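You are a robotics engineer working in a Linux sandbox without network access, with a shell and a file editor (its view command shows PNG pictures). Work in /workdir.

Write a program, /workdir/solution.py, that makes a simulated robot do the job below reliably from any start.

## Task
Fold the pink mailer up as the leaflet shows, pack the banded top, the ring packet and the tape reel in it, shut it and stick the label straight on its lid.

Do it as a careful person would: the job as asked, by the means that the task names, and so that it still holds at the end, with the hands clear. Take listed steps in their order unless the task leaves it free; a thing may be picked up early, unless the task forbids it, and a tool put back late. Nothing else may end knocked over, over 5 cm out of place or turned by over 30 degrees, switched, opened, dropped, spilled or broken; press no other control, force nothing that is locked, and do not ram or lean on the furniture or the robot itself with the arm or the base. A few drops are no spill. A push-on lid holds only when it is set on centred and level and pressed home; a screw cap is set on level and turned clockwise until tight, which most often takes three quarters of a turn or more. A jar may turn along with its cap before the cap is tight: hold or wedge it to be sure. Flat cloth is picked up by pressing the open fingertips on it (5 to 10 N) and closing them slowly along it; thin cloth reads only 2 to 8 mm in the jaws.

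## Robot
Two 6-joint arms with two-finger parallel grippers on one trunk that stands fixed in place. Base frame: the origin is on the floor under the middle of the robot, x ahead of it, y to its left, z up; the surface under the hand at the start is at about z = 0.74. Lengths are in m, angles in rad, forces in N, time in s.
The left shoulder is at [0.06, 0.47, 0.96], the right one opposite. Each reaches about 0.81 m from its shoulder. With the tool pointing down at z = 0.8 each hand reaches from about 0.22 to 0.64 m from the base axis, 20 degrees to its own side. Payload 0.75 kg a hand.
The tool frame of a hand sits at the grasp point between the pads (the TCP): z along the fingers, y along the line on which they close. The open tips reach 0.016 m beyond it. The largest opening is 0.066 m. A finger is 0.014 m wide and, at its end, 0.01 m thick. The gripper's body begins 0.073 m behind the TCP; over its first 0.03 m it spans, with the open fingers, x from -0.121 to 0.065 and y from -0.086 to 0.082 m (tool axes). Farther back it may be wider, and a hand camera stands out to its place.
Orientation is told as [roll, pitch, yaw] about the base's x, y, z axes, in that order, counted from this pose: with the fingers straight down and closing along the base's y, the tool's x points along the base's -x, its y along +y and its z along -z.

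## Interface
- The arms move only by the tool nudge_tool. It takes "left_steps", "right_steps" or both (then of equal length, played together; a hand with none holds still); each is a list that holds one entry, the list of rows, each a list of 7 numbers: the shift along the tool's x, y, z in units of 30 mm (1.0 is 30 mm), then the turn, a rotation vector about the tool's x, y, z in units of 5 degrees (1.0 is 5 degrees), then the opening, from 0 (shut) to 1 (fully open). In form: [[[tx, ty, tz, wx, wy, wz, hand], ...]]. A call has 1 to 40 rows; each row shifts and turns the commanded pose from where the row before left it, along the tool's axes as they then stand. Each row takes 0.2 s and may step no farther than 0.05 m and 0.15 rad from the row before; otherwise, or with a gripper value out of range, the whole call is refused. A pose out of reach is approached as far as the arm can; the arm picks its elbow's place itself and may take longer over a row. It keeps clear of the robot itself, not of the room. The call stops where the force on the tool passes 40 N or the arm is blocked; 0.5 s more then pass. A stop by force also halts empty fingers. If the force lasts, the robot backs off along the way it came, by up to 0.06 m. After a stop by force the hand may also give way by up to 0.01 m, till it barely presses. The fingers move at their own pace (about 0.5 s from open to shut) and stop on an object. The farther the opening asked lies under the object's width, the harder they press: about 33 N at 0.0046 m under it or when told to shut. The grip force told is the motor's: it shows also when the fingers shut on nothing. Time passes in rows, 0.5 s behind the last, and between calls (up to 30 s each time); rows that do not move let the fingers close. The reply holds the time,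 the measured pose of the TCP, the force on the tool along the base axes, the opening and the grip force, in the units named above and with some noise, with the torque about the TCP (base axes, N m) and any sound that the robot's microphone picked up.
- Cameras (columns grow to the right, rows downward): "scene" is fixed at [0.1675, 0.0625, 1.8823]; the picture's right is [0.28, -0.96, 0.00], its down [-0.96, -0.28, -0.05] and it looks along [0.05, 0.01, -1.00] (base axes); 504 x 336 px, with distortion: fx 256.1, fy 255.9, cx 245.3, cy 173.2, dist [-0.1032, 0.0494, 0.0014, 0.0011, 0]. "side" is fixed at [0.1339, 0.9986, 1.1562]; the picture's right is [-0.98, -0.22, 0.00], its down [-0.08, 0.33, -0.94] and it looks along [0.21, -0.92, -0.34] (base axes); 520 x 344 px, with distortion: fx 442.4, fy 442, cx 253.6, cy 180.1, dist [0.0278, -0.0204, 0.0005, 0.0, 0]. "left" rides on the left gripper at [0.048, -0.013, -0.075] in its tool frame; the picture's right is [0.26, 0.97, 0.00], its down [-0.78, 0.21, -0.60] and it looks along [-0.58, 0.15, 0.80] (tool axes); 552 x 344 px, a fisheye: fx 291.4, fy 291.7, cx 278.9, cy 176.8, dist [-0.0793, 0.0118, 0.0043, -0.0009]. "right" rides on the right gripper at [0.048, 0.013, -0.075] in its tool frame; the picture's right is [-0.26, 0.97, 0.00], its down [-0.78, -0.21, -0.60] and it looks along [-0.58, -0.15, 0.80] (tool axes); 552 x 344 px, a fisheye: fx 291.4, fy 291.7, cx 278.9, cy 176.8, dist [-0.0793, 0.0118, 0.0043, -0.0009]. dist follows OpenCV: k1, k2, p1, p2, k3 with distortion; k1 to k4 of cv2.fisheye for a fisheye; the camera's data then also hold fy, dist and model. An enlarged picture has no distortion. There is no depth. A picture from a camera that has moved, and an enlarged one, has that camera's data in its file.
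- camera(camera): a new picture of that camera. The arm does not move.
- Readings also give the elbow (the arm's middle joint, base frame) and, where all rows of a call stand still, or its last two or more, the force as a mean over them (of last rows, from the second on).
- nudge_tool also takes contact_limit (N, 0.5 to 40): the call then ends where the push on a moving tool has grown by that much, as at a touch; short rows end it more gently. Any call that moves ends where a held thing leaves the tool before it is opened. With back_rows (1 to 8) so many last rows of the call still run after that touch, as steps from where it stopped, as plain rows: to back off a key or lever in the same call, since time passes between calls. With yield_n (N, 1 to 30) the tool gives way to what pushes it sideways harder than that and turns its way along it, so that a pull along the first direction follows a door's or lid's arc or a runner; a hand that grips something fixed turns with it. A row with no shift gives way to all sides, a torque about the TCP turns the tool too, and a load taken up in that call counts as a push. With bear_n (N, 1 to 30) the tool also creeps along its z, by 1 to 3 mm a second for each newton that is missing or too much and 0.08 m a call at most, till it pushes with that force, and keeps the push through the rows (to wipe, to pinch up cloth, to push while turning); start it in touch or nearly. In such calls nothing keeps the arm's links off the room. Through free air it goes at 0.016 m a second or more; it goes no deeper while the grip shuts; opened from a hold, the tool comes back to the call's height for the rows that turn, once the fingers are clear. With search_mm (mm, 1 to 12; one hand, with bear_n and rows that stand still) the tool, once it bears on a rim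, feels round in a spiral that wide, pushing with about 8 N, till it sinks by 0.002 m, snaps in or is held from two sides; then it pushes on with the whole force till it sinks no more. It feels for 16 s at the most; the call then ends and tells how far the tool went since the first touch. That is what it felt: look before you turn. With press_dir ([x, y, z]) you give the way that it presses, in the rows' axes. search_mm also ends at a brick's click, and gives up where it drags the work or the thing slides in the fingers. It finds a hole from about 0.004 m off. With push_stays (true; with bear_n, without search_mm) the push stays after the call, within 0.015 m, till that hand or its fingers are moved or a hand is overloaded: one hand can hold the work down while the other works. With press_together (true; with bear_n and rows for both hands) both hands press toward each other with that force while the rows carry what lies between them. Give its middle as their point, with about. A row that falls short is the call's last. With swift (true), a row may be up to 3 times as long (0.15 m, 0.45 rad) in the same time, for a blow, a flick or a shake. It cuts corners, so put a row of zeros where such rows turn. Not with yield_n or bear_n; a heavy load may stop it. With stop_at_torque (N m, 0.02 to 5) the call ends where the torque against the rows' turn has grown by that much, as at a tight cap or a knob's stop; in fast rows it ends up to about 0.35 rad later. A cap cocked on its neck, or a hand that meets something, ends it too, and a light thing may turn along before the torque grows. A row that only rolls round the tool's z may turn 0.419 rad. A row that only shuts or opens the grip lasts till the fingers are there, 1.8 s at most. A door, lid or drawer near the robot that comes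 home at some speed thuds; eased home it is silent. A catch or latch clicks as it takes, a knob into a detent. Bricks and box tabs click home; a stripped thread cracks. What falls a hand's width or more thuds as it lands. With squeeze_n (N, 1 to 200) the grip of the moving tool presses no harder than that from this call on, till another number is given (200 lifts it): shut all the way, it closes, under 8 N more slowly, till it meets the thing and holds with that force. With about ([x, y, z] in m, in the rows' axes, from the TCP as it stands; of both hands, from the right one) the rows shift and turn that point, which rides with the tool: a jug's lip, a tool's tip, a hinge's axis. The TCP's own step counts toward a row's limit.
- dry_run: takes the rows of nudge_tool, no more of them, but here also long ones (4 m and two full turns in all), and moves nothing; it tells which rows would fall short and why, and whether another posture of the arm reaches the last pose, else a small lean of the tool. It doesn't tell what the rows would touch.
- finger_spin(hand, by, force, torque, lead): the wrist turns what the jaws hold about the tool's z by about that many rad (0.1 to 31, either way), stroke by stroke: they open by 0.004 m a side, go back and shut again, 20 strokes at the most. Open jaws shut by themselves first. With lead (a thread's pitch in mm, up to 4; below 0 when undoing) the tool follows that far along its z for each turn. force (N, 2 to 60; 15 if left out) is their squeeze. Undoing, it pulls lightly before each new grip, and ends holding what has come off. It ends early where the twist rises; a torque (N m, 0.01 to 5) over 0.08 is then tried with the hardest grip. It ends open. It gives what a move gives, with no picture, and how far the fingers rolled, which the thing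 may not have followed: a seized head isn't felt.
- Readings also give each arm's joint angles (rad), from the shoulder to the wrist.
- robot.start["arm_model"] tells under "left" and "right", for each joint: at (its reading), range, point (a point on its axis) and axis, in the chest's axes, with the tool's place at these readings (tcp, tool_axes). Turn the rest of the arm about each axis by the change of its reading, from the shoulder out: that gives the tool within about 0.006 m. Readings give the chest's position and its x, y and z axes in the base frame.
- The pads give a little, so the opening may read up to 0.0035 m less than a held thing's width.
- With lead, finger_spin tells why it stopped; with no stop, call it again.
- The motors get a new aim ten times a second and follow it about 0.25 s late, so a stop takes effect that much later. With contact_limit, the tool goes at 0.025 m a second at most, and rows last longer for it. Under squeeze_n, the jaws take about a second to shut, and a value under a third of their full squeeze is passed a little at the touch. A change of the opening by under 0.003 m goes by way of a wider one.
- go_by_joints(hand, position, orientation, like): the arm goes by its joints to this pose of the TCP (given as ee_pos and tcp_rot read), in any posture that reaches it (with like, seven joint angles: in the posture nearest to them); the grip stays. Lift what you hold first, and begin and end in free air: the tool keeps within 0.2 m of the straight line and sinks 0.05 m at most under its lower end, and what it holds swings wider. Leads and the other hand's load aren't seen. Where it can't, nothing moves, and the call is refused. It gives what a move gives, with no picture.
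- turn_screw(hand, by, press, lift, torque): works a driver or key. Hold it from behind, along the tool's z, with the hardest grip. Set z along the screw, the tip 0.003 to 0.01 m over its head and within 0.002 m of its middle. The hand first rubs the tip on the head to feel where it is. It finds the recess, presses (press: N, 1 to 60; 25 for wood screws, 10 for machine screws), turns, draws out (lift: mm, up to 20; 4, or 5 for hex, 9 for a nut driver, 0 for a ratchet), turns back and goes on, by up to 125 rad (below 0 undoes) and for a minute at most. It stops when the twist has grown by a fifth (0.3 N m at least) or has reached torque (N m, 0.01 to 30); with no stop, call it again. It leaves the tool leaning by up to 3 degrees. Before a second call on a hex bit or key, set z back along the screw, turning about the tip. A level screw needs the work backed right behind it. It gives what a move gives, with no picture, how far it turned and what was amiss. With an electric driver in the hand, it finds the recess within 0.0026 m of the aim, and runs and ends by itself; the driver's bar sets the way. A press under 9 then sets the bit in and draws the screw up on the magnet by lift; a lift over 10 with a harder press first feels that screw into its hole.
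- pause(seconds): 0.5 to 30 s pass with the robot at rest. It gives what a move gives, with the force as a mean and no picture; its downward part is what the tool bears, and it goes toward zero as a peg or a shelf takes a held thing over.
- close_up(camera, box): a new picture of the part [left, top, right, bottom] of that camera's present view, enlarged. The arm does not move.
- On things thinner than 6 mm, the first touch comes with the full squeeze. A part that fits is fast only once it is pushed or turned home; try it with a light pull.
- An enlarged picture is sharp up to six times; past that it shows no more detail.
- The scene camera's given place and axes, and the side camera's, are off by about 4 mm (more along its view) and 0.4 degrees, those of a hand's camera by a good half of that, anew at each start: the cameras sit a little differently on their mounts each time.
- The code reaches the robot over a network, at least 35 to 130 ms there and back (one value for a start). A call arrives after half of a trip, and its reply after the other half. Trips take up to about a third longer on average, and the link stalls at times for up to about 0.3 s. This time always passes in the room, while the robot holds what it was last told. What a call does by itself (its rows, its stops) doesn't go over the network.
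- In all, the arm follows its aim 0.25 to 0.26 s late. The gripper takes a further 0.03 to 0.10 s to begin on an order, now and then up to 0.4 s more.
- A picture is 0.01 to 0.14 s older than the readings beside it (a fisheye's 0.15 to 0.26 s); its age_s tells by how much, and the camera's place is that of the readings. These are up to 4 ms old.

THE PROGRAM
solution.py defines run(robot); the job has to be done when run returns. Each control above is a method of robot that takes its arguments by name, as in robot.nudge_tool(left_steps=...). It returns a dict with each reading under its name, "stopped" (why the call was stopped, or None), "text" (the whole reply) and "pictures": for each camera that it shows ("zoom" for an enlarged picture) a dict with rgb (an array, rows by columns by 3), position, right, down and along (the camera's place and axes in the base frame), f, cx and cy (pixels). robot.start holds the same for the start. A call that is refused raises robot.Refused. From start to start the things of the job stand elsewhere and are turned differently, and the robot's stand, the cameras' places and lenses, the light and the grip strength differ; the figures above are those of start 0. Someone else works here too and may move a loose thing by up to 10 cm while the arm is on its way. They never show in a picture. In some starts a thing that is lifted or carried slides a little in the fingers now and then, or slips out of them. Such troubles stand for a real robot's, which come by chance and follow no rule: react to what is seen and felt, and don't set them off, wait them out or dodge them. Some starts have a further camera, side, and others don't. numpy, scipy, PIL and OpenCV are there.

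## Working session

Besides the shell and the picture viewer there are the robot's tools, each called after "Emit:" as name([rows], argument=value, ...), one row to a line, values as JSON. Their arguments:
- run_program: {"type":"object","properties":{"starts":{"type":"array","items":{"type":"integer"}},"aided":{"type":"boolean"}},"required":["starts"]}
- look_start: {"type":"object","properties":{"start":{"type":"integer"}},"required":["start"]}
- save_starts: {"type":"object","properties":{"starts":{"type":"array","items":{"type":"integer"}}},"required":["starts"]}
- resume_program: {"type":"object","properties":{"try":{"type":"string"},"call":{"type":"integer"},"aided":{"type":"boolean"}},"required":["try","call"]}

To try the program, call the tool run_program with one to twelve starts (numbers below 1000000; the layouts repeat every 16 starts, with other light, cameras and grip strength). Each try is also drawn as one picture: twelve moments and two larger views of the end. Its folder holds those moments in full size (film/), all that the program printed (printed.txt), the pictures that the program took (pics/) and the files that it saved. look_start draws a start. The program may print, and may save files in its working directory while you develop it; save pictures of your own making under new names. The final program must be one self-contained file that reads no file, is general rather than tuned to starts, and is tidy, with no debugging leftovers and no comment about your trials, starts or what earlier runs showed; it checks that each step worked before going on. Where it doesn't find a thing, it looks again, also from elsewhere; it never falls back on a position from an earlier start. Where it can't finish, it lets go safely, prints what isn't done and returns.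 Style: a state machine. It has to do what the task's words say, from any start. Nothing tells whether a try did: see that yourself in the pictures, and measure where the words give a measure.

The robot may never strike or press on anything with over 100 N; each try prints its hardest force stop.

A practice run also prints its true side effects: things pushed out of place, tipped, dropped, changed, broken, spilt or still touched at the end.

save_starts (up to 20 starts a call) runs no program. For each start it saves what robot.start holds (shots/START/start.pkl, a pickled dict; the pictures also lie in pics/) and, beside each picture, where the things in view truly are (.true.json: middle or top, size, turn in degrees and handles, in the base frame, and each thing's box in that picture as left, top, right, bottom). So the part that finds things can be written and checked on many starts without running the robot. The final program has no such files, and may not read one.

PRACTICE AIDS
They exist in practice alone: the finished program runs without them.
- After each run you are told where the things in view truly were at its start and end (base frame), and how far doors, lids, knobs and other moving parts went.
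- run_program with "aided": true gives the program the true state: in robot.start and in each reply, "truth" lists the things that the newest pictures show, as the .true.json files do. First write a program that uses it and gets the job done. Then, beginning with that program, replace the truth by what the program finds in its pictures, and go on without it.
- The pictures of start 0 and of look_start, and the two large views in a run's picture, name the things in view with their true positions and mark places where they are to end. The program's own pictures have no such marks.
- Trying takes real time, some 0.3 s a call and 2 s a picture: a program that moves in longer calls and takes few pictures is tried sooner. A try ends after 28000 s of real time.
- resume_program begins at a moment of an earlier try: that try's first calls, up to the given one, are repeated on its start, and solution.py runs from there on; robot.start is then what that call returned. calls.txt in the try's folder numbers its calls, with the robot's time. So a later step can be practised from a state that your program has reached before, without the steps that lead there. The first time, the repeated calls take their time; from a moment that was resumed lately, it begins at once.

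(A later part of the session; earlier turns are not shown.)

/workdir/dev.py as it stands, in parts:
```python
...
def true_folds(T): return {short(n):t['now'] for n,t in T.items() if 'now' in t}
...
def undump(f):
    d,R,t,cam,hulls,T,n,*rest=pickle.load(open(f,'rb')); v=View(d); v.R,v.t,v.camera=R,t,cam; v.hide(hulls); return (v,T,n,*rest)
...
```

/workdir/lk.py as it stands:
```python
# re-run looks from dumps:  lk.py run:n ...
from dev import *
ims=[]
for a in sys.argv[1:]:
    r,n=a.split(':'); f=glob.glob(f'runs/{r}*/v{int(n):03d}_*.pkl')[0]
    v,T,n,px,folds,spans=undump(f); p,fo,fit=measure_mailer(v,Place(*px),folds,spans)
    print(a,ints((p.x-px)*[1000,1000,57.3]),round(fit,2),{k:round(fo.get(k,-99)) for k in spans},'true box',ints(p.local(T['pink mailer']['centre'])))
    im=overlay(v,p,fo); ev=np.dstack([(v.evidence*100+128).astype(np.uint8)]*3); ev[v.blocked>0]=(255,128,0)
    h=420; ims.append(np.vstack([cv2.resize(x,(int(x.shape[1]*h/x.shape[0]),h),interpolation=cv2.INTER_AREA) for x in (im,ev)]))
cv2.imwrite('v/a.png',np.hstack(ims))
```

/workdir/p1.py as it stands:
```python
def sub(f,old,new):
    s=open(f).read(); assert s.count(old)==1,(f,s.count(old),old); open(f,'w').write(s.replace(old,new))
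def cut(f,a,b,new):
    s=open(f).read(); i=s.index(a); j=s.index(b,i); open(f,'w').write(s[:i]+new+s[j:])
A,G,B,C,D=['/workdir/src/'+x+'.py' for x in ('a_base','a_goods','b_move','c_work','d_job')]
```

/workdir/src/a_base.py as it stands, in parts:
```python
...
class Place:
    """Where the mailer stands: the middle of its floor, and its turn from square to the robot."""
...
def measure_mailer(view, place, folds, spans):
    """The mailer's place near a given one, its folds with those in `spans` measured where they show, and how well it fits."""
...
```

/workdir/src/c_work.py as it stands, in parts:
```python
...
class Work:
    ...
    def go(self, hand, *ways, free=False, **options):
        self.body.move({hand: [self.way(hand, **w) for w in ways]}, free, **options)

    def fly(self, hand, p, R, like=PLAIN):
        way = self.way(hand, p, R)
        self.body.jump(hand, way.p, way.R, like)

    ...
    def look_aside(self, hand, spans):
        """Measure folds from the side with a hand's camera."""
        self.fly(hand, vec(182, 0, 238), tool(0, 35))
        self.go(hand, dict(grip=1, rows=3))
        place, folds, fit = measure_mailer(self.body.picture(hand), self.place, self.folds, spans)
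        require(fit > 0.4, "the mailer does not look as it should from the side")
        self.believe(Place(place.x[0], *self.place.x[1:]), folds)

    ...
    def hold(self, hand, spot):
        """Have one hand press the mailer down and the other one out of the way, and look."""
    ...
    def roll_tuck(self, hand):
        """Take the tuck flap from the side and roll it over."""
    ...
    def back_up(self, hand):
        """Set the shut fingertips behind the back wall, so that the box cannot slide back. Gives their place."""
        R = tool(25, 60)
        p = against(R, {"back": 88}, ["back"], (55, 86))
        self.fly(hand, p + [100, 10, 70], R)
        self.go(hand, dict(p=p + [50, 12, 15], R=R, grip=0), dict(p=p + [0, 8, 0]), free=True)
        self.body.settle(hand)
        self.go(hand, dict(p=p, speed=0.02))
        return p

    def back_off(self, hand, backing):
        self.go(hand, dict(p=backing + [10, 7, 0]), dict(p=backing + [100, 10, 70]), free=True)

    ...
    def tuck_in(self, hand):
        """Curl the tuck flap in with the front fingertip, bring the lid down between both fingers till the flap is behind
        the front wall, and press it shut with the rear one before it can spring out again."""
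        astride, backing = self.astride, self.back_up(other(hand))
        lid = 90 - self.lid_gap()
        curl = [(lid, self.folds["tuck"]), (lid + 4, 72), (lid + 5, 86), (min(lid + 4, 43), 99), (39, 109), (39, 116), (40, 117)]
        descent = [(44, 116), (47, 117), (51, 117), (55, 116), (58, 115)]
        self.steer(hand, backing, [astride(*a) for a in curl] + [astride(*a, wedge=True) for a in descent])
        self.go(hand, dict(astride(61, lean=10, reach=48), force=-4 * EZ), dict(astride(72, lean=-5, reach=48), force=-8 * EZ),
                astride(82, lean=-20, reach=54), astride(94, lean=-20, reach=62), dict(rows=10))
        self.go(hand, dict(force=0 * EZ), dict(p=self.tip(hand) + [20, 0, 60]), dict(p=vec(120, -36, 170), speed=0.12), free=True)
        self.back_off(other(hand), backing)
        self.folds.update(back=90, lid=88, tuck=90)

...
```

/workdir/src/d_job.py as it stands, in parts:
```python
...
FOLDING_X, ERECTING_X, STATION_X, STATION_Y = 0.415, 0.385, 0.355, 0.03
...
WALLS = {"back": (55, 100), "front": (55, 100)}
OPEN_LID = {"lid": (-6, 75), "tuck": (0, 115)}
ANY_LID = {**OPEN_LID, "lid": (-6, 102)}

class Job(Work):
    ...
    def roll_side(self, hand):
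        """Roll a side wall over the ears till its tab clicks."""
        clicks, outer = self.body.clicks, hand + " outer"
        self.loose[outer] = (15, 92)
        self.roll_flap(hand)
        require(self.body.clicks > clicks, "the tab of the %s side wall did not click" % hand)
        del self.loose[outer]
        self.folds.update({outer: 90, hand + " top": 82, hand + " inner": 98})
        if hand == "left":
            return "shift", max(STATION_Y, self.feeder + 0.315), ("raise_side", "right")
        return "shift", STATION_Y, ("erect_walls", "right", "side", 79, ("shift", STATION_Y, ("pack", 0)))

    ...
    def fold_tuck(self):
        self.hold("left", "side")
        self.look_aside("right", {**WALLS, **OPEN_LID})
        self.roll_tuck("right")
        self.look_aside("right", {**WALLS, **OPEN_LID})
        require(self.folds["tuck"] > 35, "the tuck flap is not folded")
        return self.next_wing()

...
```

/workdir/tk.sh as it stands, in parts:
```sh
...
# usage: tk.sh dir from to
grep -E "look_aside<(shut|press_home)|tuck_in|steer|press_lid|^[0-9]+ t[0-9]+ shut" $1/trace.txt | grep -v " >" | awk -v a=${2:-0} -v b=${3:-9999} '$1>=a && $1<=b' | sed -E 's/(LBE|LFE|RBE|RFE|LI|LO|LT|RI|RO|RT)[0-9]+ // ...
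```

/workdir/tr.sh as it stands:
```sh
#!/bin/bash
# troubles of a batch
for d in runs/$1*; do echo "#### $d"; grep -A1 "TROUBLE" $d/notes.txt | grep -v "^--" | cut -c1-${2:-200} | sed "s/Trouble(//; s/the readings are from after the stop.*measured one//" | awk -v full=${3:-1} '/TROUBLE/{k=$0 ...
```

```bash
cd /workdir; ./tr.sh 113 220 2 | grep -v MOVED | cut -c1-230; grep -n "STOP" runs/113_start127/notes.txt | cut -c1-200 | head -20
```

```text
#### runs/113_start120
END undone: [] t1023 LBE89 LFE90 LI85 LW92 LO90 LT94 Lid92 Tk88 | box(-5,-5,1) y0.4 t0
    label-lid (25,3,2) yaw 0.0 tilt 3 [0.812, 0.816]
#### runs/113_start121
  [469] REFUSED go_by_joints it found no way there; nothing moved
END undone: [] t1004 B91 F85 LBE89 LFE89 LI87 LW91 LO90 LT93 Lid92 Tk88 | box(0,-9,1) y0.3 t0
    label-lid (23,3,2) yaw 0.0 tilt 3 [0.812, 0.816]
#### runs/113_start122
  [346] TROUBLE 'the tape reel has been moved') pick:549<lay_in:577<pack:194
      L(-312,-86,39) e(-1,-1,-1) F(1,2,-2) w63 | B85 F90 LBE89 LFE89 LI90 LW6 LO90 LT90 | box(-3,2,1) y0.4 t0
  [431] TROUBLE 'the left wing of the lid is not folded') fold_wing:224
      R(184,-2,240) e(-1,1,0) F(2,-1,0) w66 | F90 RBE89 RFE90 RI96 RW90 RO90 RT84 Tk55 | box(-2,1,1) y0.1 t0
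  [460] TROUBLE 'the left wing of the lid is not folded') fold_wing:224
      R(182,0,242) e(0,1,-1) F(0,1,2) w66 | B90 RBE89 RFE89 RI96 RW90 RO90 RT84 Tk54 | box(-2,1,1) y-0.0 t0
[491] again; [522] again; END undone: ['shut the lid', 'stick the label on', 'get the label straight'] t1052 LBE89 LFE89 LI88 LW92 LO90 LT92 Tk54 | box(-2,1,1) y-0.1 t0
    label-lid (381,-45,-47) yaw 15.0 tilt 0 [0.814, 0.816]
#### runs/113_start123
  [305] TROUBLE 'the ring packet has been moved') pick:549<lay_in:577<pack:194
      L(-313,64,39) e(0,1,-1) F(0,2,3) w55 | B84 LBE89 LFE89 LI86 LO90 LT94 | box(0,-5,1) y0.1 t0
END undone: [] t1021 LBE89 LFE90 LI85 LW89 LO90 LT94 Lid92 Tk88 | box(0,-6,1) y-0.7 t0
    label-lid (24,0,2) yaw 1.0 tilt 3 [0.812, 0.816]
#### runs/113_start124
  [399] TROUBLE 'the left wing of the lid is not folded') fold_wing:224
      R(184,-1,240) e(-1,1,0) F(2,-2,-1) w66 | B89 F91 RBE89 RFE89 RI93 RW90 RO90 RT86 Tk54 | box(-2,2,1) y-0.3 t0
END undone: [] t1101 F89 LBE89 LFE89 LI88 LW90 LO90 LT92 Lid92 | box(-2,2,1) y0.7 t0
    label-lid (22,-1,2) yaw 0.0 tilt 3 [0.812, 0.816]
#### runs/113_start125
END undone: [] t1014 B91 LBE89 LFE89 LI85 LW94 LO90 LT94 Lid92 | box(-1,0,1) y-0.0 t0
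    label-lid (23,0,2) yaw 0.0 tilt 3 [0.812, 0.816]
#### runs/113_start126
  [311] TROUBLE 'the banded top has been moved') pick:549<lay_in:577<pack:194
      L(-387,67,38) e(0,-1,-2) F(1,1,4) w63 | LBE89 LFE90 LI86 LO90 LT93 | box(1,-2,1) y-0.9 t0
END undone: [] t1128 B91 F84 LBE89 LFE90 LI87 LW94 LO90 LT93 Lid92 Tk88 | box(2,-3,1) y-0.0 t0
    label-lid (23,1,2) yaw 0.0 tilt 3 [0.812, 0.816]
#### runs/113_start127
  [257] TROUBLE 'stopped in row 2 (left hand): the force on the tool passed its limit at 40 N (') roll_flap:472<roll_side:166
      L(-77,-9,79) e(0,0,0) F(-3,-1,5) w48 R(70,-15,19) e(0,0,0) F(12,-4,1) w28 | LBE90 LFE91 LI98 LO90 LT82 RBE92 RFE95 RI71 RO90 RT92 | box(1,1,2) y1.9 t0
  [431] TROUBLE 'the left wing of the lid is not folded') fold_wing:224
      R(183,-2,240) e(-1,1,1) F(5,-5,-2) w66 | F91 RBE89 RFE89 RI85 RW88 RO90 RT95 Tk54 | box(2,1,1) y0.0 t0
  [457] TROUBLE 'the left wing of the lid is not folded') fold_wing:224
      R(183,-2,240) e(-1,1,0) F(1,-3,-1) w66 | F91 RBE89 RFE89 RI85 RW88 RO90 RT95 Tk54 | box(2,1,1) y0.4 t0
  [494] TROUBLE 'stopped in row 3 (right hand): the force on the tool passed its limit at 51 N (') back_up:634<bend_lid:660<crease_
      R(119,94,82) e(0,0,0) F(-2,3,1) w0 | B85 RBE89 RFE89 RI85 RW88 RO90 RT94 Tk54 | box(2,2,1) y0.5 t0
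  [509] TROUBLE 'stopped in row 3 (right hand): the force on the tool passed its limit at 51 N (') back_up:634<bend_lid:660<crease_
      R(114,97,82) e(0,0,0) F(-5,8,1) w0 | B85 RBE89 RFE89 RI85 RW88 RO90 RT94 Tk54 | box(2,2,1) y0.6 t0
  [524] TROUBLE 'stopped in row 3 (right hand): the force on the tool passed its limit at 52 N (') back_up:634<bend_lid:660<crease_
      R(117,96,82) e(0,0,0) F(-6,7,2) w0 | B85 RBE89 RFE89 RI85 RW88 RO90 RT94 Tk54 | box(2,2,1) y0.5 t0
  [539] TROUBLE 'stopped in row 4 (right hand): the force on the tool passed its limit at 51 N (') back_up:634<bend_lid:660<crease_
      R(119,96,81) e(0,0,0) F(-1,1,3) w0 | B85 RBE89 RFE89 RI85 RW88 RO90 RT94 Tk54 | box(2,2,1) y0.6 t0
END undone: ['shut the lid', 'stick the label on', 'get the label straight'] t1085 LFE89 LI85 LW91 LO90 LT94 RW88 Tk54 | box(2,2,1) y0.6 t0
    label-lid (291,-27,-47) yaw 3.0 tilt 0 [0.814, 0.816]
#### runs/113_start128
  [331] REFUSED go_by_joints it found no way there; nothing moved
  [334] REFUSED go_by_joints it found no way there; nothing moved
END undone: [] t1047 B91 F89 LBE89 LFE90 LI98 LW89 LO90 LT81 Lid92 | box(-3,5,1) y0.3 t0
    label-lid (22,2,2) yaw 0.0 tilt 3 [0.812, 0.816]
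#### runs/113_start129
  [383] TROUBLE 'the tape reel has been moved') pick:549<lay_in:577<pack:194
      L(-364,-72,39) e(0,0,-1) F(-1,0,3) w62 | F91 LBE89 LFE89 LI86 LO90 LT93 | box(4,-2,1) y-0.5 t0
END undone: [] t1151 B91 F84 LBE89 LFE89 LI87 LW93 LO90 LT93 Lid92 Tk88 | box(5,-2,1) y-0.9 t0
    label-lid (21,0,2) yaw 0.0 tilt 3 [0.812, 0.816]
#### runs/113_start130
END undone: [] t1129 B91 LBE89 LFE89 LI85 LW93 LO90 LT94 Lid92 | box(-1,-4,1) y-0.8 t0
    label-lid (23,2,2) yaw 3.0 tilt 3 [0.812, 0.816]
#### runs/113_start131
  [332] TROUBLE 'the ring packet has been moved') pick:549<lay_in:577<pack:194
      L(-459,80,30) e(0,-2,-1) F(0,1,2) w55 | LBE89 LFE89 LI85 LO90 LT94 | box(0,-5,1) y-1.1 t0
END undone: [] t1100 B91 LBE89 LFE89 LI85 LW94 LO90 LT94 Lid92 Tk88 | box(-1,-7,1) y-0.5 t0
    label-lid (24,4,2) yaw 1.0 tilt 3 [0.812, 0.816]
15:  [112] STOP swing_fork<overfold_back stopped in row 4 (right hand): the held thing left the tool; the commanded pose is now the measured one
53:  [255] STOP roll_flap<roll_side stopped in row 25 (right hand): the held thing left the tool; the commanded pose is now the measured one
54:  [257] STOP roll_flap<roll_side stopped in row 2 (left hand): the force on the tool passed its limit at 40 N (the readings are from after the stop); the commanded pose is now the measured one
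101:  [421] STOP pinch_wing<fold_wing stopped in row 17 (left hand): the held thing left the tool; the commanded pose is now the measured one
123:  [492] STOP back_up<bend_lid stopped in row 6 (right hand): the force on the tool passed its limit at 54 N (the readings are from after the stop); the commanded pose is now the measured one
124:  [493] STOP back_up<bend_lid stopped in row 3 (right hand): the force on the tool passed its limit at 46 N (the readings are from after the stop); the commanded pose is now the measured one
125:  [494] STOP back_up<bend_lid stopped in row 3 (right hand): the force on the tool passed its limit at 51 N (the readings are from after the stop); the commanded pose is now the measured one
131:  [507] STOP back_up<bend_lid stopped in row 6 (right hand): the force on the tool passed its limit at 54 N (the readings are from after the stop); the commanded pose is now the measured one
132:  [508] STOP back_up<bend_lid stopped in row 4 (right hand): the force on the tool passed its limit at 56 N (the readings are from after the stop); the commanded pose is now the measured one
133:  [509] STOP back_up<bend_lid stopped in row 3 (right hand): the force on the tool passed its limit at 51 N (the readings are from after the stop); the commanded pose is now the measured one
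139:  [522] STOP back_up<bend_lid stopped in row 6 (right hand): the force on the tool passed its limit at 56 N (the readings are from after the stop); the commanded pose is now the measured one
140:  [523] STOP back_up<bend_lid stopped in row 3 (right hand): the force on the tool passed its limit at 46 N (the readings are from after the stop); the commanded pose is now the measured one
141:  [524] STOP back_up<bend_lid stopped in row 3 (right hand): the force on the tool passed its limit at 52 N (the readings are from after the stop); the commanded pose is now the measured one
147:  [537] STOP back_up<bend_lid stopped in row 6 (right hand): the force on the tool passed its limit at 51 N (the readings are from after the stop); the commanded pose is now the measured one
148:  [538] STOP back_up<bend_lid stopped in row 3 (right hand): the force on the tool passed its limit at 52 N (the readings are from after the stop); the commanded pose is now the measured one
149:  [539] STOP back_up<bend_lid stopped in row 4 (right hand): the force on the tool passed its limit at 51 N (the readings are from after the stop); the commanded pose is now the measured one
```

```bash
cd /workdir && sed -n '/== .*fold_tuck/,$p' runs/113_start122/notes.txt | sed -E 's/(LBE|LFE|RBE|RFE|LI|LO|LT|RI|RO|RT)[0-9]+ //g' | cut -c1-170 | head -50; for d in runs/113_start*; do grep -E "tuck_in" $d/trace.txt | grep -v "back_up\|back_off" | grep -v " >" | awk '{l=""; t=""; for(i=1;i<=NF;i++){if($i~/^Lid/)l=$i; if($i~/^Tk/)t=$i}; s=($0~/steer/)?"":"*"; if(l=="")l=pl; if(t=="")t=pt; pl=l; pt=t; printf "%s%s/%s ", s, substr(l,4), substr(t,3)}'; echo; done
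```

```text
== [373] t762 fold_tuck
  [375] look (2,-2,0) 0.90 B85 || LW6 | box(-2,2,1) y0.1 t0
  [379] look (0,0,0) 0.95 B85 || B85 F90 LW6 | box(-2,2,2) y0.0 t1
  [382] ASIDE (2,3,0) 0.93 B87 F89 Lid-2 Tk1 || B85 F90 LW6 | box(1,0,2) y-0.0 t0
  [393] ASIDE (-1,2,-2) 0.93 B89 F89 Lid1 Tk62 || B89 F90 LW-3 Tk56 | box(0,1,1) y0.7 t0
== [393] t805 fold_wing right
  [395] look (-2,-1,-1) 0.96 B89 || B89 F90 LW-3 Tk56 | box(-3,2,1) y0.5 t0
  [398] ASIDE (2,3,0) 0.93 B89 F90 Lid1 Tk62 || B89 F90 LW-3 Tk56 | box(0,1,1) y0.6 t0
  [407] look (-1,1,0) 0.93 B89 || Tk55 | box(-3,3,1) y0.5 t0
  [410] ASIDE (0,-1,0) 0.84 RW87 B87 F90 Lid4 Tk59 || F90 Tk55 | box(-3,2,1) y0.7 t0
== [410] t842 fold_wing left
  [412] look (-1,0,0) 0.94 B88 || Tk55 | box(-3,3,1) y0.3 t0
  [416] look (0,1,0) 0.92 B88 || B89 F90 RW90 Tk55 | box(-2,3,1) y0.4 t0
  [419] ASIDE (1,-1,0) 0.88 B87 F90 Lid4 Tk109 || B89 F90 RW90 Tk55 | box(-3,2,1) y0.4 t0
  [428] look (-2,0,1) 0.92 B88 || LW91 Tk55 | box(-2,3,1) y0.1 t0
  [431] ASIDE (1,1,0) 0.91 LW0 B89 F90 Lid3 Tk110 || F90 RW90 Tk55 | box(-1,1,1) y0.5 t0
  [431] TROUBLE Trouble('the left wing of the lid is not folded') fold_wing:224
      R(184,-2,240) e(-1,1,0) F(2,-1,0) w66 | F90 RW90 Tk55 | box(-2,1,1) y0.1 t0
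== [437] t894 fold_wing left
  [438] look (-1,0,0) 0.81 B89 || LW91 Tk55 | box(-2,3,1) y0.0 t0
  [442] look (0,0,0) 0.73 B89 || B90 F90 RW90 Tk55 | box(-2,2,2) y0.1 t0
  [444] look (0,0,0) 0.73 B89 || B90 F90 RW90 Tk55 | box(-2,3,2) y0.2 t0
  [447] ASIDE (0,0,0) 0.78 B86 F90 Lid6 Tk110 || B90 F90 RW90 Tk55 | box(-2,2,2) y0.5 t0
  [457] look (12,1,-8) 0.90 B87 || LW91 Tk54 | box(-2,2,1) y-0.0 t0
  [460] ASIDE (1,0,0) 0.90 LW0 B88 F90 Lid3 Tk107 || B90 RW90 Tk54 | box(-2,1,1) y0.5 t0
  [460] TROUBLE Trouble('the left wing of the lid is not folded') fold_wing:224
      R(182,0,242) e(0,1,-1) F(0,1,2) w66 | B90 RW90 Tk54 | box(-2,1,1) y-0.0 t0
== [466] t944 fold_wing left
  [467] look (-1,0,0) 0.81 B88 || LW91 Tk54 | box(-2,2,1) y-0.1 t0
  [474] look (0,1,0) 0.73 B89 || B90 F90 RW90 Tk54 | box(-2,2,1) y0.1 t0
  [476] look (0,1,0) 0.73 B89 || B90 F90 RW90 Tk54 | box(-2,2,1) y0.2 t0
  [479] ASIDE (0,-1,0) 0.75 B86 F90 Lid7 Tk109 || B90 F90 RW90 Tk54 | box(-2,1,1) y0.6 t0
  [488] look (9,0,-6) 0.93 B85 || LW91 Tk54 | box(-3,3,1) y-0.2 t0
  [491] ASIDE (1,0,0) 0.90 LW0 B88 F90 Lid3 Tk112 || B89 RW90 Tk54 | box(-2,1,1) y0.2 t0
  [491] TROUBLE Trouble('the left wing of the lid is not folded') fold_wing:224
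      R(182,0,244) e(0,1,0) F(0,0,3) w66 | B89 RW90 Tk54 | box(-2,1,1) y-0.2 t0
== [497] t997 fold_wing left
  [498] look (-1,0,0) 0.85 B88 || LW91 Tk54 | box(-3,2,1) y-0.4 t0
  [502] look (1,2,0) 0.74 B88 || B89 F90 RW90 Tk54 | box(-1,2,2) y-0.5 t0
  [504] look (1,2,0) 0.74 B88 || B89 F90 RW90 Tk54 | box(-1,2,1) y-0.4 t0
  [507] ASIDE (1,-3,0) 0.61 B97 F89 Lid-1 Tk112 || B89 F90 RW90 Tk54 | box(-4,0,1) y-0.7 t0
  [519] look (-2,-1,0) 0.94 B90 || LW92 Tk54 | box(-3,2,1) y-0.1 t0
  [522] ASIDE (1,0,0) 0.90 LW0 B89 F90 Lid1 Tk112 || B90 RW90 Tk54 | box(-2,1,1) y0.3 t0
  [522] TROUBLE Trouble('the left wing of the lid is not folded') fold_wing:224
      R(182,-1,244) e(0,0,-1) F(1,0,2) w66 | B90 RW90 Tk54 | box(-2,1,1) y-0.1 t0
END undone: ['shut the lid', 'stick the label on', 'get the label straight'] t1052 LW92 Tk54 | box(-2,1,1) y-0.1 t0
    label-lid (381,-45,-47) yaw 15.0 tilt 0 [0.814, 0.816]
33/55 33/55 40/66 43/76 42/87 42/101 42/109 46/111 44/117 44/117 52/113 53/112 58/110 *92/88 *92/88 
34/55 34/55 40/68 43/78 43/90 43/100 44/106 44/110 50/109 52/110 56/112 56/113 58/112 *92/88 *92/88 

34/55 34/55 41/66 44/76 44/89 43/98 43/109 43/114 43/115 48/117 52/113 53/115 58/113 *92/88 *92/88 
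34/54 34/55 40/67 43/78 43/90 44/101 45/109 46/110 50/111 51/112 52/113 57/110 59/109 *92/88 *92/88 
30/55 30/55 36/65 40/76 39/89 42/99 42/110 42/112 45/114 46/116 48/116 53/114 56/112 *92/88 *92/88 
33/55 33/55 33/56 38/68 40/80 40/90 42/101 43/106 43/109 48/110 50/110 54/110 57/110 58/109 *92/88 *92/88 

35/54 35/54 40/67 43/79 43/89 43/101 42/110 42/114 43/118 44/118 48/115 55/112 58/112 *92/88 *92/88 
32/56 32/56 37/69 40/80 39/92 40/103 41/107 42/109 48/109 48/111 53/111 56/111 56/110 *92/88 *92/88 
31/55 31/55 31/56 36/67 38/80 36/91 42/98 40/107 42/108 47/110 49/110 52/110 54/110 58/109 *92/88 *92/88 
35/55 35/55 40/65 43/76 43/90 42/100 43/111 44/113 46/114 47/115 50/115 55/112 56/111 *92/88 *92/88 
```

```bash
cd /workdir && awk '$1>=250 && $1<=262' runs/113_start127/trace.txt | sed -E 's/(LBE|LFE|LI|LO|LT)[0-9]+ //g' | cut -c1-200; sed -n '/def roll_flap/,/def carry/p' src/c_work.py; grep -n "def halted" -A10 src/a_base.py; python lk.py 113_start122:431 113_start124:399 113_start127:431
```

```text
250 t562 >look_aside<erect_walls: L(-76,-11,79) e(-2,2,-1) F(-1,2,21) w48 R(181,3,235) e(86,83,64) F(-6,6,-1) w0 | B84 F91 | box(3,-2,2) y1.9 t0 top(-313,104,17) y-85 t0 packet(-467,98,8) y-56 t0 reel
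251 t563 look_aside<erect_walls: L(-76,-11,79) e(-2,2,-1) F(0,0,21) w48 R(181,2,236) e(0,-1,1) F(-3,3,-3) w66 | B84 F91 | box(3,-2,2) y1.9 t0 top(-313,104,17) y-85 t0 packet(-467,98,8) y-56 t0 reel(-2
253 t565 >fly_die<roll_flap: L(-76,-10,79) e(-2,2,-1) F(-1,0,21) w48 R(238,-41,212) e(57,-44,-23) F(-6,6,0) w66 | B84 F91 | box(3,-2,2) y1.9 t0 
254 t567 roll_flap<roll_side: L(-76,-10,79) e(-2,2,-1) F(-1,0,20) w48 R(215,-43,81) e(1,0,1) F(0,1,3) w66 | F91 RI19 | box(3,-2,2) y1.9 t0 
255 t573 roll_flap<roll_side: L(-77,-10,79) e(-3,3,-1) F(-1,-2,5) w48 R(67,-14,30) e(1,2,10) F(-3,2,-2) w41 | RBE89 RFE95 RI56 RO90 RT92 | box(1,0,1) y1.9 t0 
256 t574 roll_flap<roll_side: L(-76,-9,79) e(-2,3,-1) F(-2,-2,20) w48 R(66,-16,21) e(0,0,1) F(3,-1,4) w38 | RBE90 RFE95 RI60 RO90 RT92 | box(2,0,1) y1.9 t0 
257 t575 roll_flap<roll_side: L(-77,-9,79) e(-3,3,-1) F(-3,-1,5) w48 R(70,-15,19) e(-10,1,-6) F(12,-4,1) w28 | RBE92 RFE95 RI71 RO90 RT92 | box(1,1,2) y1.9 t0 
261 t578 withdraw<let_go: L(-76,-7,80) e(0,2,1) F(-1,1,1) w48 R(68,-15,21) e(-2,0,2) F(1,0,1) w41 | RBE89 RFE90 RI76 RO89 RT82 | box(-3,2,1) y1.9 t0 
262 t580 withdraw<let_go: L(-76,-8,80) e(1,1,1) F(1,0,2) w48 R(66,-20,109) e(-3,0,0) F(-2,1,-6) w40 | RFE90 RI44 RT52 | box(-1,0,2) y0.9 t0 
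    def roll_flap(self, hand):
        """Push a side flap up and roll its inner wall over with one finger, while the other backs its outer wall,
        then press the two together and slide the tab into its slot."""
        die, clicks = self.die, self.body.clicks
        if self.folds[hand + " top"] < 30:
            self.fly_die(hand, 280, 190, 33, 1, 55)
            self.go(hand, die(265, 120, 33, 1, 55, speed=0.1), die(255, 56, 33, 1, 55, speed=0.1), free=True)
            sweep = die(135, 54, 33, 1, 28), die(92, 42, 25, 0.9, 10)
        else:
            # A flap that was rolled before hangs over the ears, so its outer wall has to come up first.
            self.fly_die(hand, 170, 150, 36, 1, 40)
            self.go(hand, die(162, 54, 36, 1, 36), free=True)
            sweep = die(87, 54, 36, 1, 29), die(86, 42, 25, 0.9, 10)
        self.folds.update({hand + " top": 42, hand + " inner": 64})
        self.go(hand, *sweep, die(85, 36, 0, 0.7), die(85, 20, 0, 0.58), free=True)
        for again in (False, True, True):
            if again:
                self.go(hand, die(96, 100, 0, 0.5), die(96, 45, 0, 0.5), die(87, 24, 0, 0.45), free=True)
            self.go(hand, die(85, 22, 0, 0.35, rows=3), die(84.5, 25, 0, 0.14, rows=3), dict(grip=0), dict(rows=2), squeeze_n=200)
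            self.go(hand, dict(rows=3), die(82, min(20, self.tip(hand)[2] - 3), 0, 0, force=-(15 + 4 * again) * EZ, rows=6),
                    dict(rows=3), squeeze_n=6)
            self.go(hand, dict(force=0 * EZ), die(85, 22, 0, 0.35), squeeze_n=200)
            self.go(hand, dict(grip=0.5), die(96, 100, 0, 0.5, speed=0.08), free=True)
            if self.body.clicks == clicks:
                self.go(hand, die(75, 92, 0, 0), die(75, 77, 0, 0, speed=0.03), dict(force=-21 * EZ), dict(rows=10))
                self.go(hand, dict(force=0 * EZ), die(75, 100, 0, 0), die(96, 130, 0, 0.5), free=True)
            if self.body.clicks > clicks:
                return

    def carry(self, hand, goal):
199:    def halted(self):
200-        """After a stop the arm is left where it stands, pushing on nothing."""
201-        self.command, self.aim = self.reading - self.trail(self.q, 0), self.q
202-        self.force, self.lean, self.bias = np.zeros(3), np.zeros(6), np.zeros(6)
203-
204-    def row_to(self, q, grip, force):
205-        """The row that brings the joints to q and pushes with `force`, with sag and friction allowed for."""
206-        step = q - self.aim
207-        self.lean = np.clip(self.lean + step / 0.002, -1, 1)
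208-        self.travel = np.where(self.travel * step < 0, 0, self.travel) + step
209-        p, _, points, axes = self.chain(q)
113_start122:431 (1,1,0) 0.91 {'left wing': 0, 'back': 89, 'front': 90, 'lid': 3, 'tuck': 110} true box (-1,1,1)
113_start124:399 (1,0,0) 0.9 {'left wing': 0, 'back': 88, 'front': 91, 'lid': 2, 'tuck': 114} true box (-2,2,1)
113_start127:431 (0,2,0) 0.89 {'left wing': 0, 'back': 87, 'front': 91, 'lid': 3, 'tuck': 113} true box (4,1,1)
```

View /workdir/v/a.png

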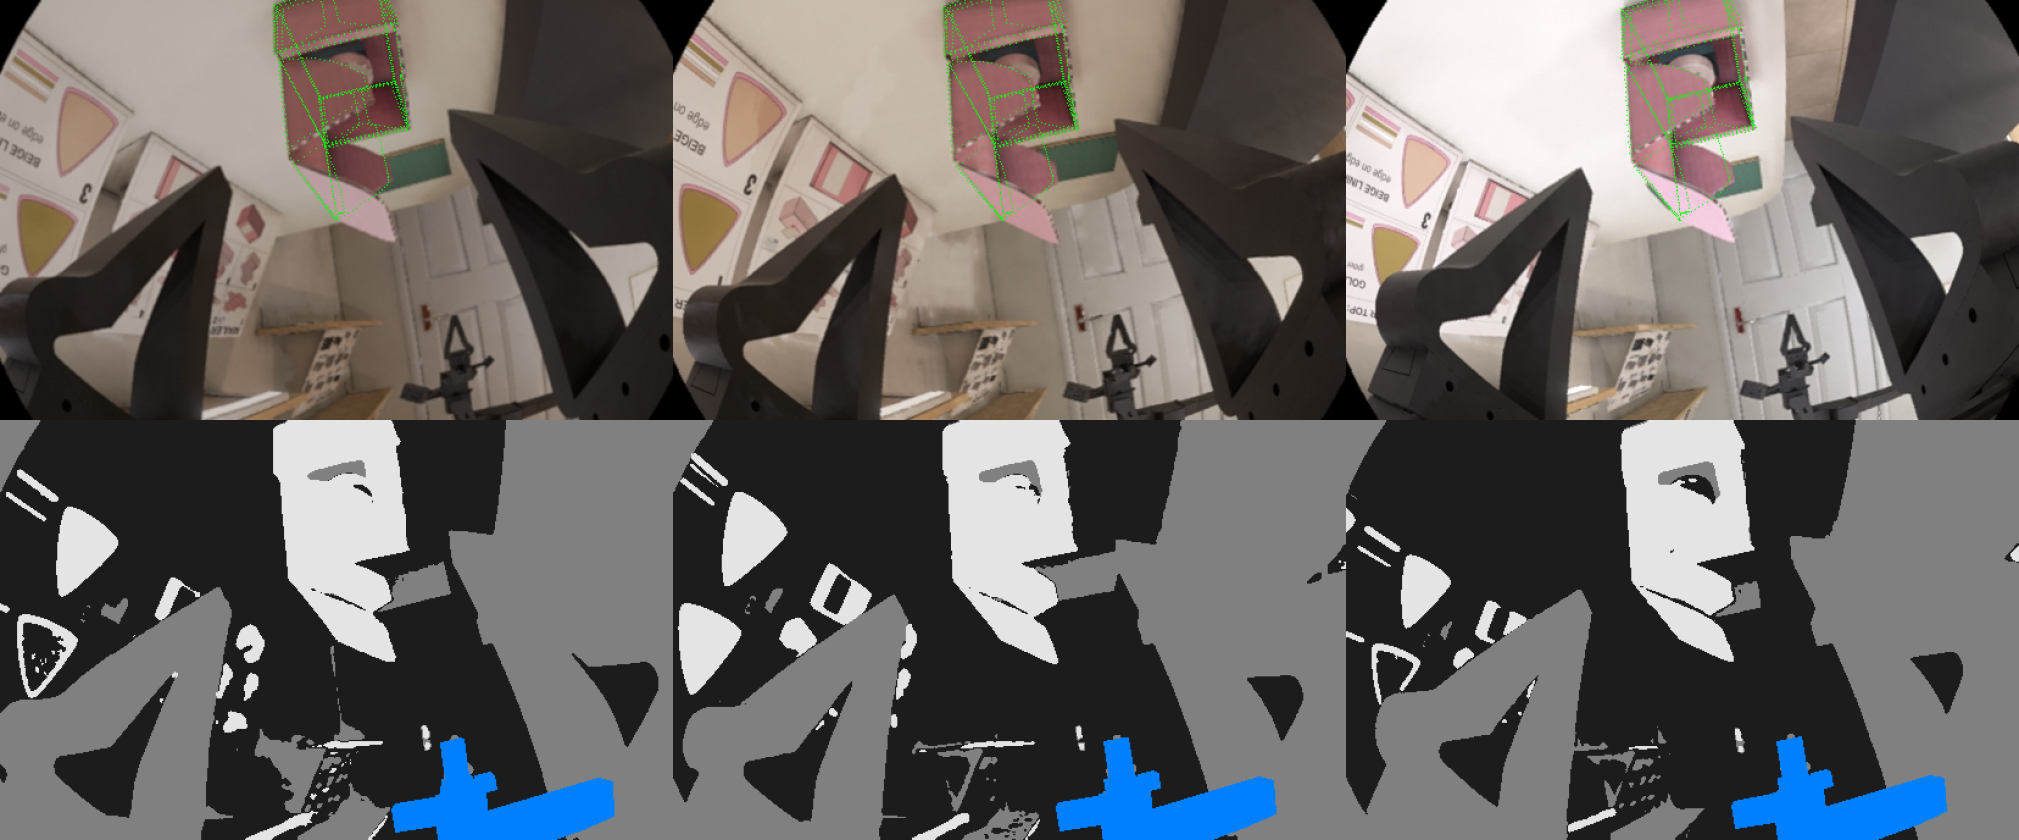

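```bash
cd /workdir && python - <<'EOF'
from p1 import *
sub(D,'''OPEN_LID = {"lid": (-6, 75), "tuck": (0, 115)}
ANY_LID = {**OPEN_LID, "lid": (-6, 102)}''','''OPEN_LID = {"lid": (-6, 75)}
ANY_LID = {"lid": (-6, 102), "tuck": (0, 115)}''')
sub(D,'''        self.hold("left", "side")
        self.look_aside("right", {**WALLS, **OPEN_LID})
        self.roll_tuck("right")
        self.look_aside("right", {**WALLS, **OPEN_LID})
''','''        spans = {**WALLS, **OPEN_LID, "tuck": (0, 80)}
        self.hold("left", "side")
        self.look_aside("right", spans)
        self.roll_tuck("right")
        self.look_aside("right", spans)
''')
sub(D,'''        return "shift", STATION_Y, ("erect_walls", "right", "side", 79, ("shift", STATION_Y, ("pack", 0)))''',
'''        y = max(STATION_Y, self.feeder + 0.27)
        return "shift", y, ("erect_walls", "right", "side", 79, ("shift", y, ("pack", 0)))''')
sub(C,'''        self.fly(hand, p + [100, 10, 70], R)
        self.go(hand, dict(p=p + [50, 12, 15], R=R, grip=0), dict(p=p + [0, 8, 0]), free=True)''',
'''        self.fly(hand, p + [60, 25, 110], R)
        self.go(hand, dict(p=p + [25, 18, 16], R=R, grip=0), dict(p=p + [0, 8, 0]), free=True)''')
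sub(C,'''dict(p=backing + [10, 7, 0]), dict(p=backing + [100, 10, 70])''','''dict(p=backing + [10, 12, 4]), dict(p=backing + [60, 25, 110])''')
sub(C,'descent = [(44, 116), (47, 117), (51, 117), (55, 116), (58, 115)]','descent = [(44, 118), (47, 120), (51, 120), (55, 118), (58, 116)]')
EOF
cat > t39.py <<'EOF'
from dev import *
import glob
from multiprocessing import Pool
def one(f):
    v,T,n,x,folds,spans=undump(f); tf=true_folds(T)
    w=[k for k in spans if 'wing' in k]
    if not w: return None
    spans={k:s for k,s in spans.items() if k!='tuck'}; out=[]
    for tuck in (50,62):
        p,fo,fit=measure_mailer(v,Place(*x),{**folds,'tuck':tuck},spans); out.append('%s %.2f'%([round(fo[k]) for k in spans],fit))
    return '%s %s %s true %s'%(f[5:],w[0],out,[round(tf.get(k,-99)) for k in spans])
fs=[f for b in ('113','112') for f in sorted(glob.glob('runs/%s_*/v[345]*_aside.pkl'%b))]
with Pool(2) as P:
    for r in P.imap(one,fs):
        if r: print(r)
EOF
time python t39.py
```

```text
113_start120/v376_aside.pkl right wing ['[88, 85, 91, 6] 0.83', '[90, 87, 91, 4] 0.83'] true [162, 89, 91, 0]
113_start120/v398_aside.pkl left wing ['[89, 88, 91, 7] 0.96', '[98, 92, 91, -3] 0.93'] true [92, 90, 91, 1]
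113_start121/v361_aside.pkl right wing ['[88, 87, 91, 3] 0.82', '[89, 88, 91, 2] 0.88'] true [91, 89, 90, 0]
113_start121/v384_aside.pkl left wing ['[88, 88, 91, 5] 0.95', '[95, 90, 91, -2] 0.94'] true [91, 90, 90, 1]
113_start122/v410_aside.pkl right wing ['[87, 87, 90, 4] 0.80', '[87, 87, 90, 3] 0.85'] true [160, 89, 90, 0]
113_start122/v431_aside.pkl left wing ['[89, 89, 90, 3] 0.87', '[92, 89, 90, 4] 0.86'] true [91, 90, 90, 1]
113_start122/v460_aside.pkl left wing ['[90, 88, 90, 4] 0.89', '[90, 88, 90, 4] 0.87'] true [91, 90, 90, 1]
113_start122/v491_aside.pkl left wing ['[88, 88, 90, 3] 0.90', '[89, 88, 90, 4] 0.83'] true [91, 89, 90, 1]
113_start122/v522_aside.pkl left wing ['[88, 89, 90, 2] 0.91', '[88, 89, 90, 2] 0.82'] true [92, 90, 90, -1]
113_start123/v391_aside.pkl right wing ['[87, 85, 91, 6] 0.82', '[88, 86, 91, 5] 0.81'] true [89, 89, 91, 1]
113_start123/v412_aside.pkl left wing ['[85, 87, 91, 7] 0.95', '[93, 90, 91, -2] 0.94'] true [89, 89, 91, 1]
113_start124/v377_aside.pkl right wing ['[87, 85, 91, 6] 0.83', '[88, 86, 91, 4] 0.83'] true [158, 88, 91, 0]
113_start124/v399_aside.pkl left wing ['[87, 86, 91, 6] 0.95', '[96, 91, 92, -5] 0.93'] true [90, 89, 91, 1]
113_start124/v429_aside.pkl left wing ['[88, 84, 91, 5] 0.96', '[96, 88, 92, -6] 0.93'] true [90, 86, 91, 0]
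113_start125/v375_aside.pkl right wing ['[90, 83, 92, 12] 0.84', '[98, 91, 92, -5] 0.85'] true [92, 90, 91, 0]
113_start125/v399_aside.pkl left wing ['[90, 88, 91, 8] 0.96', '[100, 92, 92, -2] 0.96'] true [94, 91, 91, 1]
113_start126/v424_aside.pkl right wing ['[90, 86, 91, 5] 0.79', '[90, 86, 91, 5] 0.83'] true [160, 89, 90, 1]
113_start126/v446_aside.pkl left wing ['[90, 88, 91, 8] 0.96', '[99, 92, 91, -2] 0.95'] true [94, 91, 90, 2]
113_start127/v408_aside.pkl right wing ['[87, 87, 91, 2] 0.80', '[87, 87, 91, 2] 0.84'] true [157, 89, 91, 0]
113_start127/v431_aside.pkl left wing ['[86, 86, 91, 5] 0.96', '[93, 90, 91, -3] 0.95'] true [91, 88, 91, 1]
113_start127/v457_aside.pkl left wing ['[89, 84, 90, 4] 0.96', '[93, 88, 91, -5] 0.95'] true [91, 86, 91, 0]
113_start127/v484_aside.pkl left wing ['[89, 83, 90, 6] 0.96', '[93, 86, 91, -4] 0.94'] true [91, 85, 91, 1]
113_start128/v384_aside.pkl right wing ['[90, 84, 91, 8] 0.85', '[90, 86, 91, 5] 0.88'] true [159, 89, 91, 0]
113_start128/v406_aside.pkl left wing ['[87, 88, 91, 6] 0.97', '[97, 92, 92, -5] 0.92'] true [90, 90, 91, 1]
113_start129/v447_aside.pkl right wing ['[89, 86, 91, 6] 0.78', '[90, 86, 91, 5] 0.79'] true [160, 89, 90, 0]
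113_start129/v470_aside.pkl left wing ['[88, 88, 91, 8] 0.93', '[97, 92, 91, -2] 0.97'] true [93, 91, 90, 1]
113_start130/v386_aside.pkl right wing ['[90, 84, 91, 13] 0.83', '[101, 91, 91, -2] 0.83'] true [93, 91, 90, 0]
113_start130/v409_aside.pkl left wing ['[90, 88, 90, 7] 0.95', '[99, 92, 90, -3] 0.93'] true [94, 91, 90, 1]
113_start131/v415_aside.pkl right wing ['[91, 82, 91, 13] 0.78', '[90, 87, 91, 5] 0.83'] true [162, 90, 91, 0]
113_start131/v436_aside.pkl left wing ['[91, 87, 91, 7] 0.90', '[99, 91, 92, -3] 0.91'] true [95, 90, 91, 1]
112_start108/v398_aside.pkl right wing ['[87, 86, 92, 6] 0.81', '[88, 86, 92, 5] 0.84'] true [156, 89, 91, 0]
112_start108/v420_aside.pkl left wing ['[88, 88, 91, 8] 0.94', '[96, 91, 92, -1] 0.94'] true [91, 90, 91, 2]
112_start109/v364_aside.pkl right wing ['[88, 84, 92, 10] 0.84', '[96, 88, 92, 0] 0.81'] true [90, 90, 91, 0]
112_start109/v385_aside.pkl left wing ['[89, 88, 91, 7] 0.97', '[98, 92, 91, -3] 0.96'] true [91, 91, 91, 1]
112_start110/v426_aside.pkl right wing ['[84, 85, 91, 10] 0.76', '[89, 87, 91, 5] 0.79'] true [161, 90, 90, 0]
112_start110/v450_aside.pkl left wing ['[89, 88, 90, 8] 0.71', '[98, 93, 90, -3] 0.70'] true [91, 91, 90, 2]
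112_start111/v370_aside.pkl right wing ['[87, 84, 92, 8] 0.86', '[98, 92, 91, -7] 0.87'] true [161, 89, 91, 0]
112_start111/v392_aside.pkl left wing ['[86, 87, 91, 8] 0.96', '[92, 91, 91, -2] 0.96'] true [87, 90, 91, 1]
112_start112/v393_aside.pkl right wing ['[89, 86, 91, 4] 0.83', '[90, 87, 90, 3] 0.86'] true [158, 89, 90, 0]
112_start112/v417_aside.pkl left wing ['[88, 87, 91, 5] 0.94', '[89, 88, 91, 4] 0.84'] true [90, 89, 90, 2]
112_start113/v424_aside.pkl right wing ['[85, 86, 91, 5] 0.81', '[86, 87, 91, 4] 0.82'] true [157, 89, 90, 0]
112_start113/v448_aside.pkl left wing ['[85, 87, 91, 6] 0.97', '[93, 91, 91, -4] 0.94'] true [88, 90, 90, 1]
112_start114/v396_aside.pkl right wing ['[91, 84, 92, 10] 0.85', '[101, 92, 92, -7] 0.84'] true [93, 88, 91, 1]
112_start114/v422_aside.pkl left wing ['[92, 88, 91, 5] 0.93', '[94, 89, 92, 4] 0.87'] true [94, 91, 91, 1]
112_start115/v413_aside.pkl right wing ['[91, 84, 90, 10] 0.82', '[91, 87, 91, 5] 0.84'] true [162, 90, 90, 0]
112_start115/v437_aside.pkl left wing ['[88, 88, 90, 5] 0.96', '[96, 92, 91, -4] 0.94'] true [91, 91, 90, 1]
112_start116/v378_aside.pkl right wing ['[83, 86, 92, 8] 0.82', '[84, 86, 92, 6] 0.82'] true [87, 90, 91, 0]
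112_start116/v400_aside.pkl left wing ['[91, 90, 91, 3] 0.90', '[92, 90, 91, 2] 0.80'] true [91, 91, 91, 1]
112_start116/v432_aside.pkl left wing ['[92, 90, 91, 2] 0.89', '[93, 90, 91, 2] 0.83'] true [91, 91, 91, 1]
112_start117/v404_aside.pkl right wing ['[88, 82, 91, 12] 0.80', '[89, 86, 91, 4] 0.84'] true [158, 88, 90, 0]
112_start117/v426_aside.pkl left wing ['[88, 87, 90, 7] 0.96', '[97, 91, 90, -4] 0.92'] true [92, 90, 90, 1]
112_start118/v394_aside.pkl right wing ['[85, 87, 91, 5] 0.81', '[95, 91, 91, -5] 0.89'] true [89, 89, 90, 0]
112_start118/v417_aside.pkl left wing ['[88, 87, 91, 6] 0.93', '[96, 92, 91, -5] 0.91'] true [91, 90, 90, 0]
112_start119/v363_aside.pkl right wing ['[91, 83, 91, 12] 0.84', '[88, 87, 91, 4] 0.87'] true [88, 90, 90, 0]
112_start119/v385_aside.pkl left wing ['[94, 89, 91, 3] 0.93', '[95, 90, 91, 3] 0.83'] true [95, 91, 90, 0]
real	0m50.928s
user	1m36.214s
sys	0m2.049s
```

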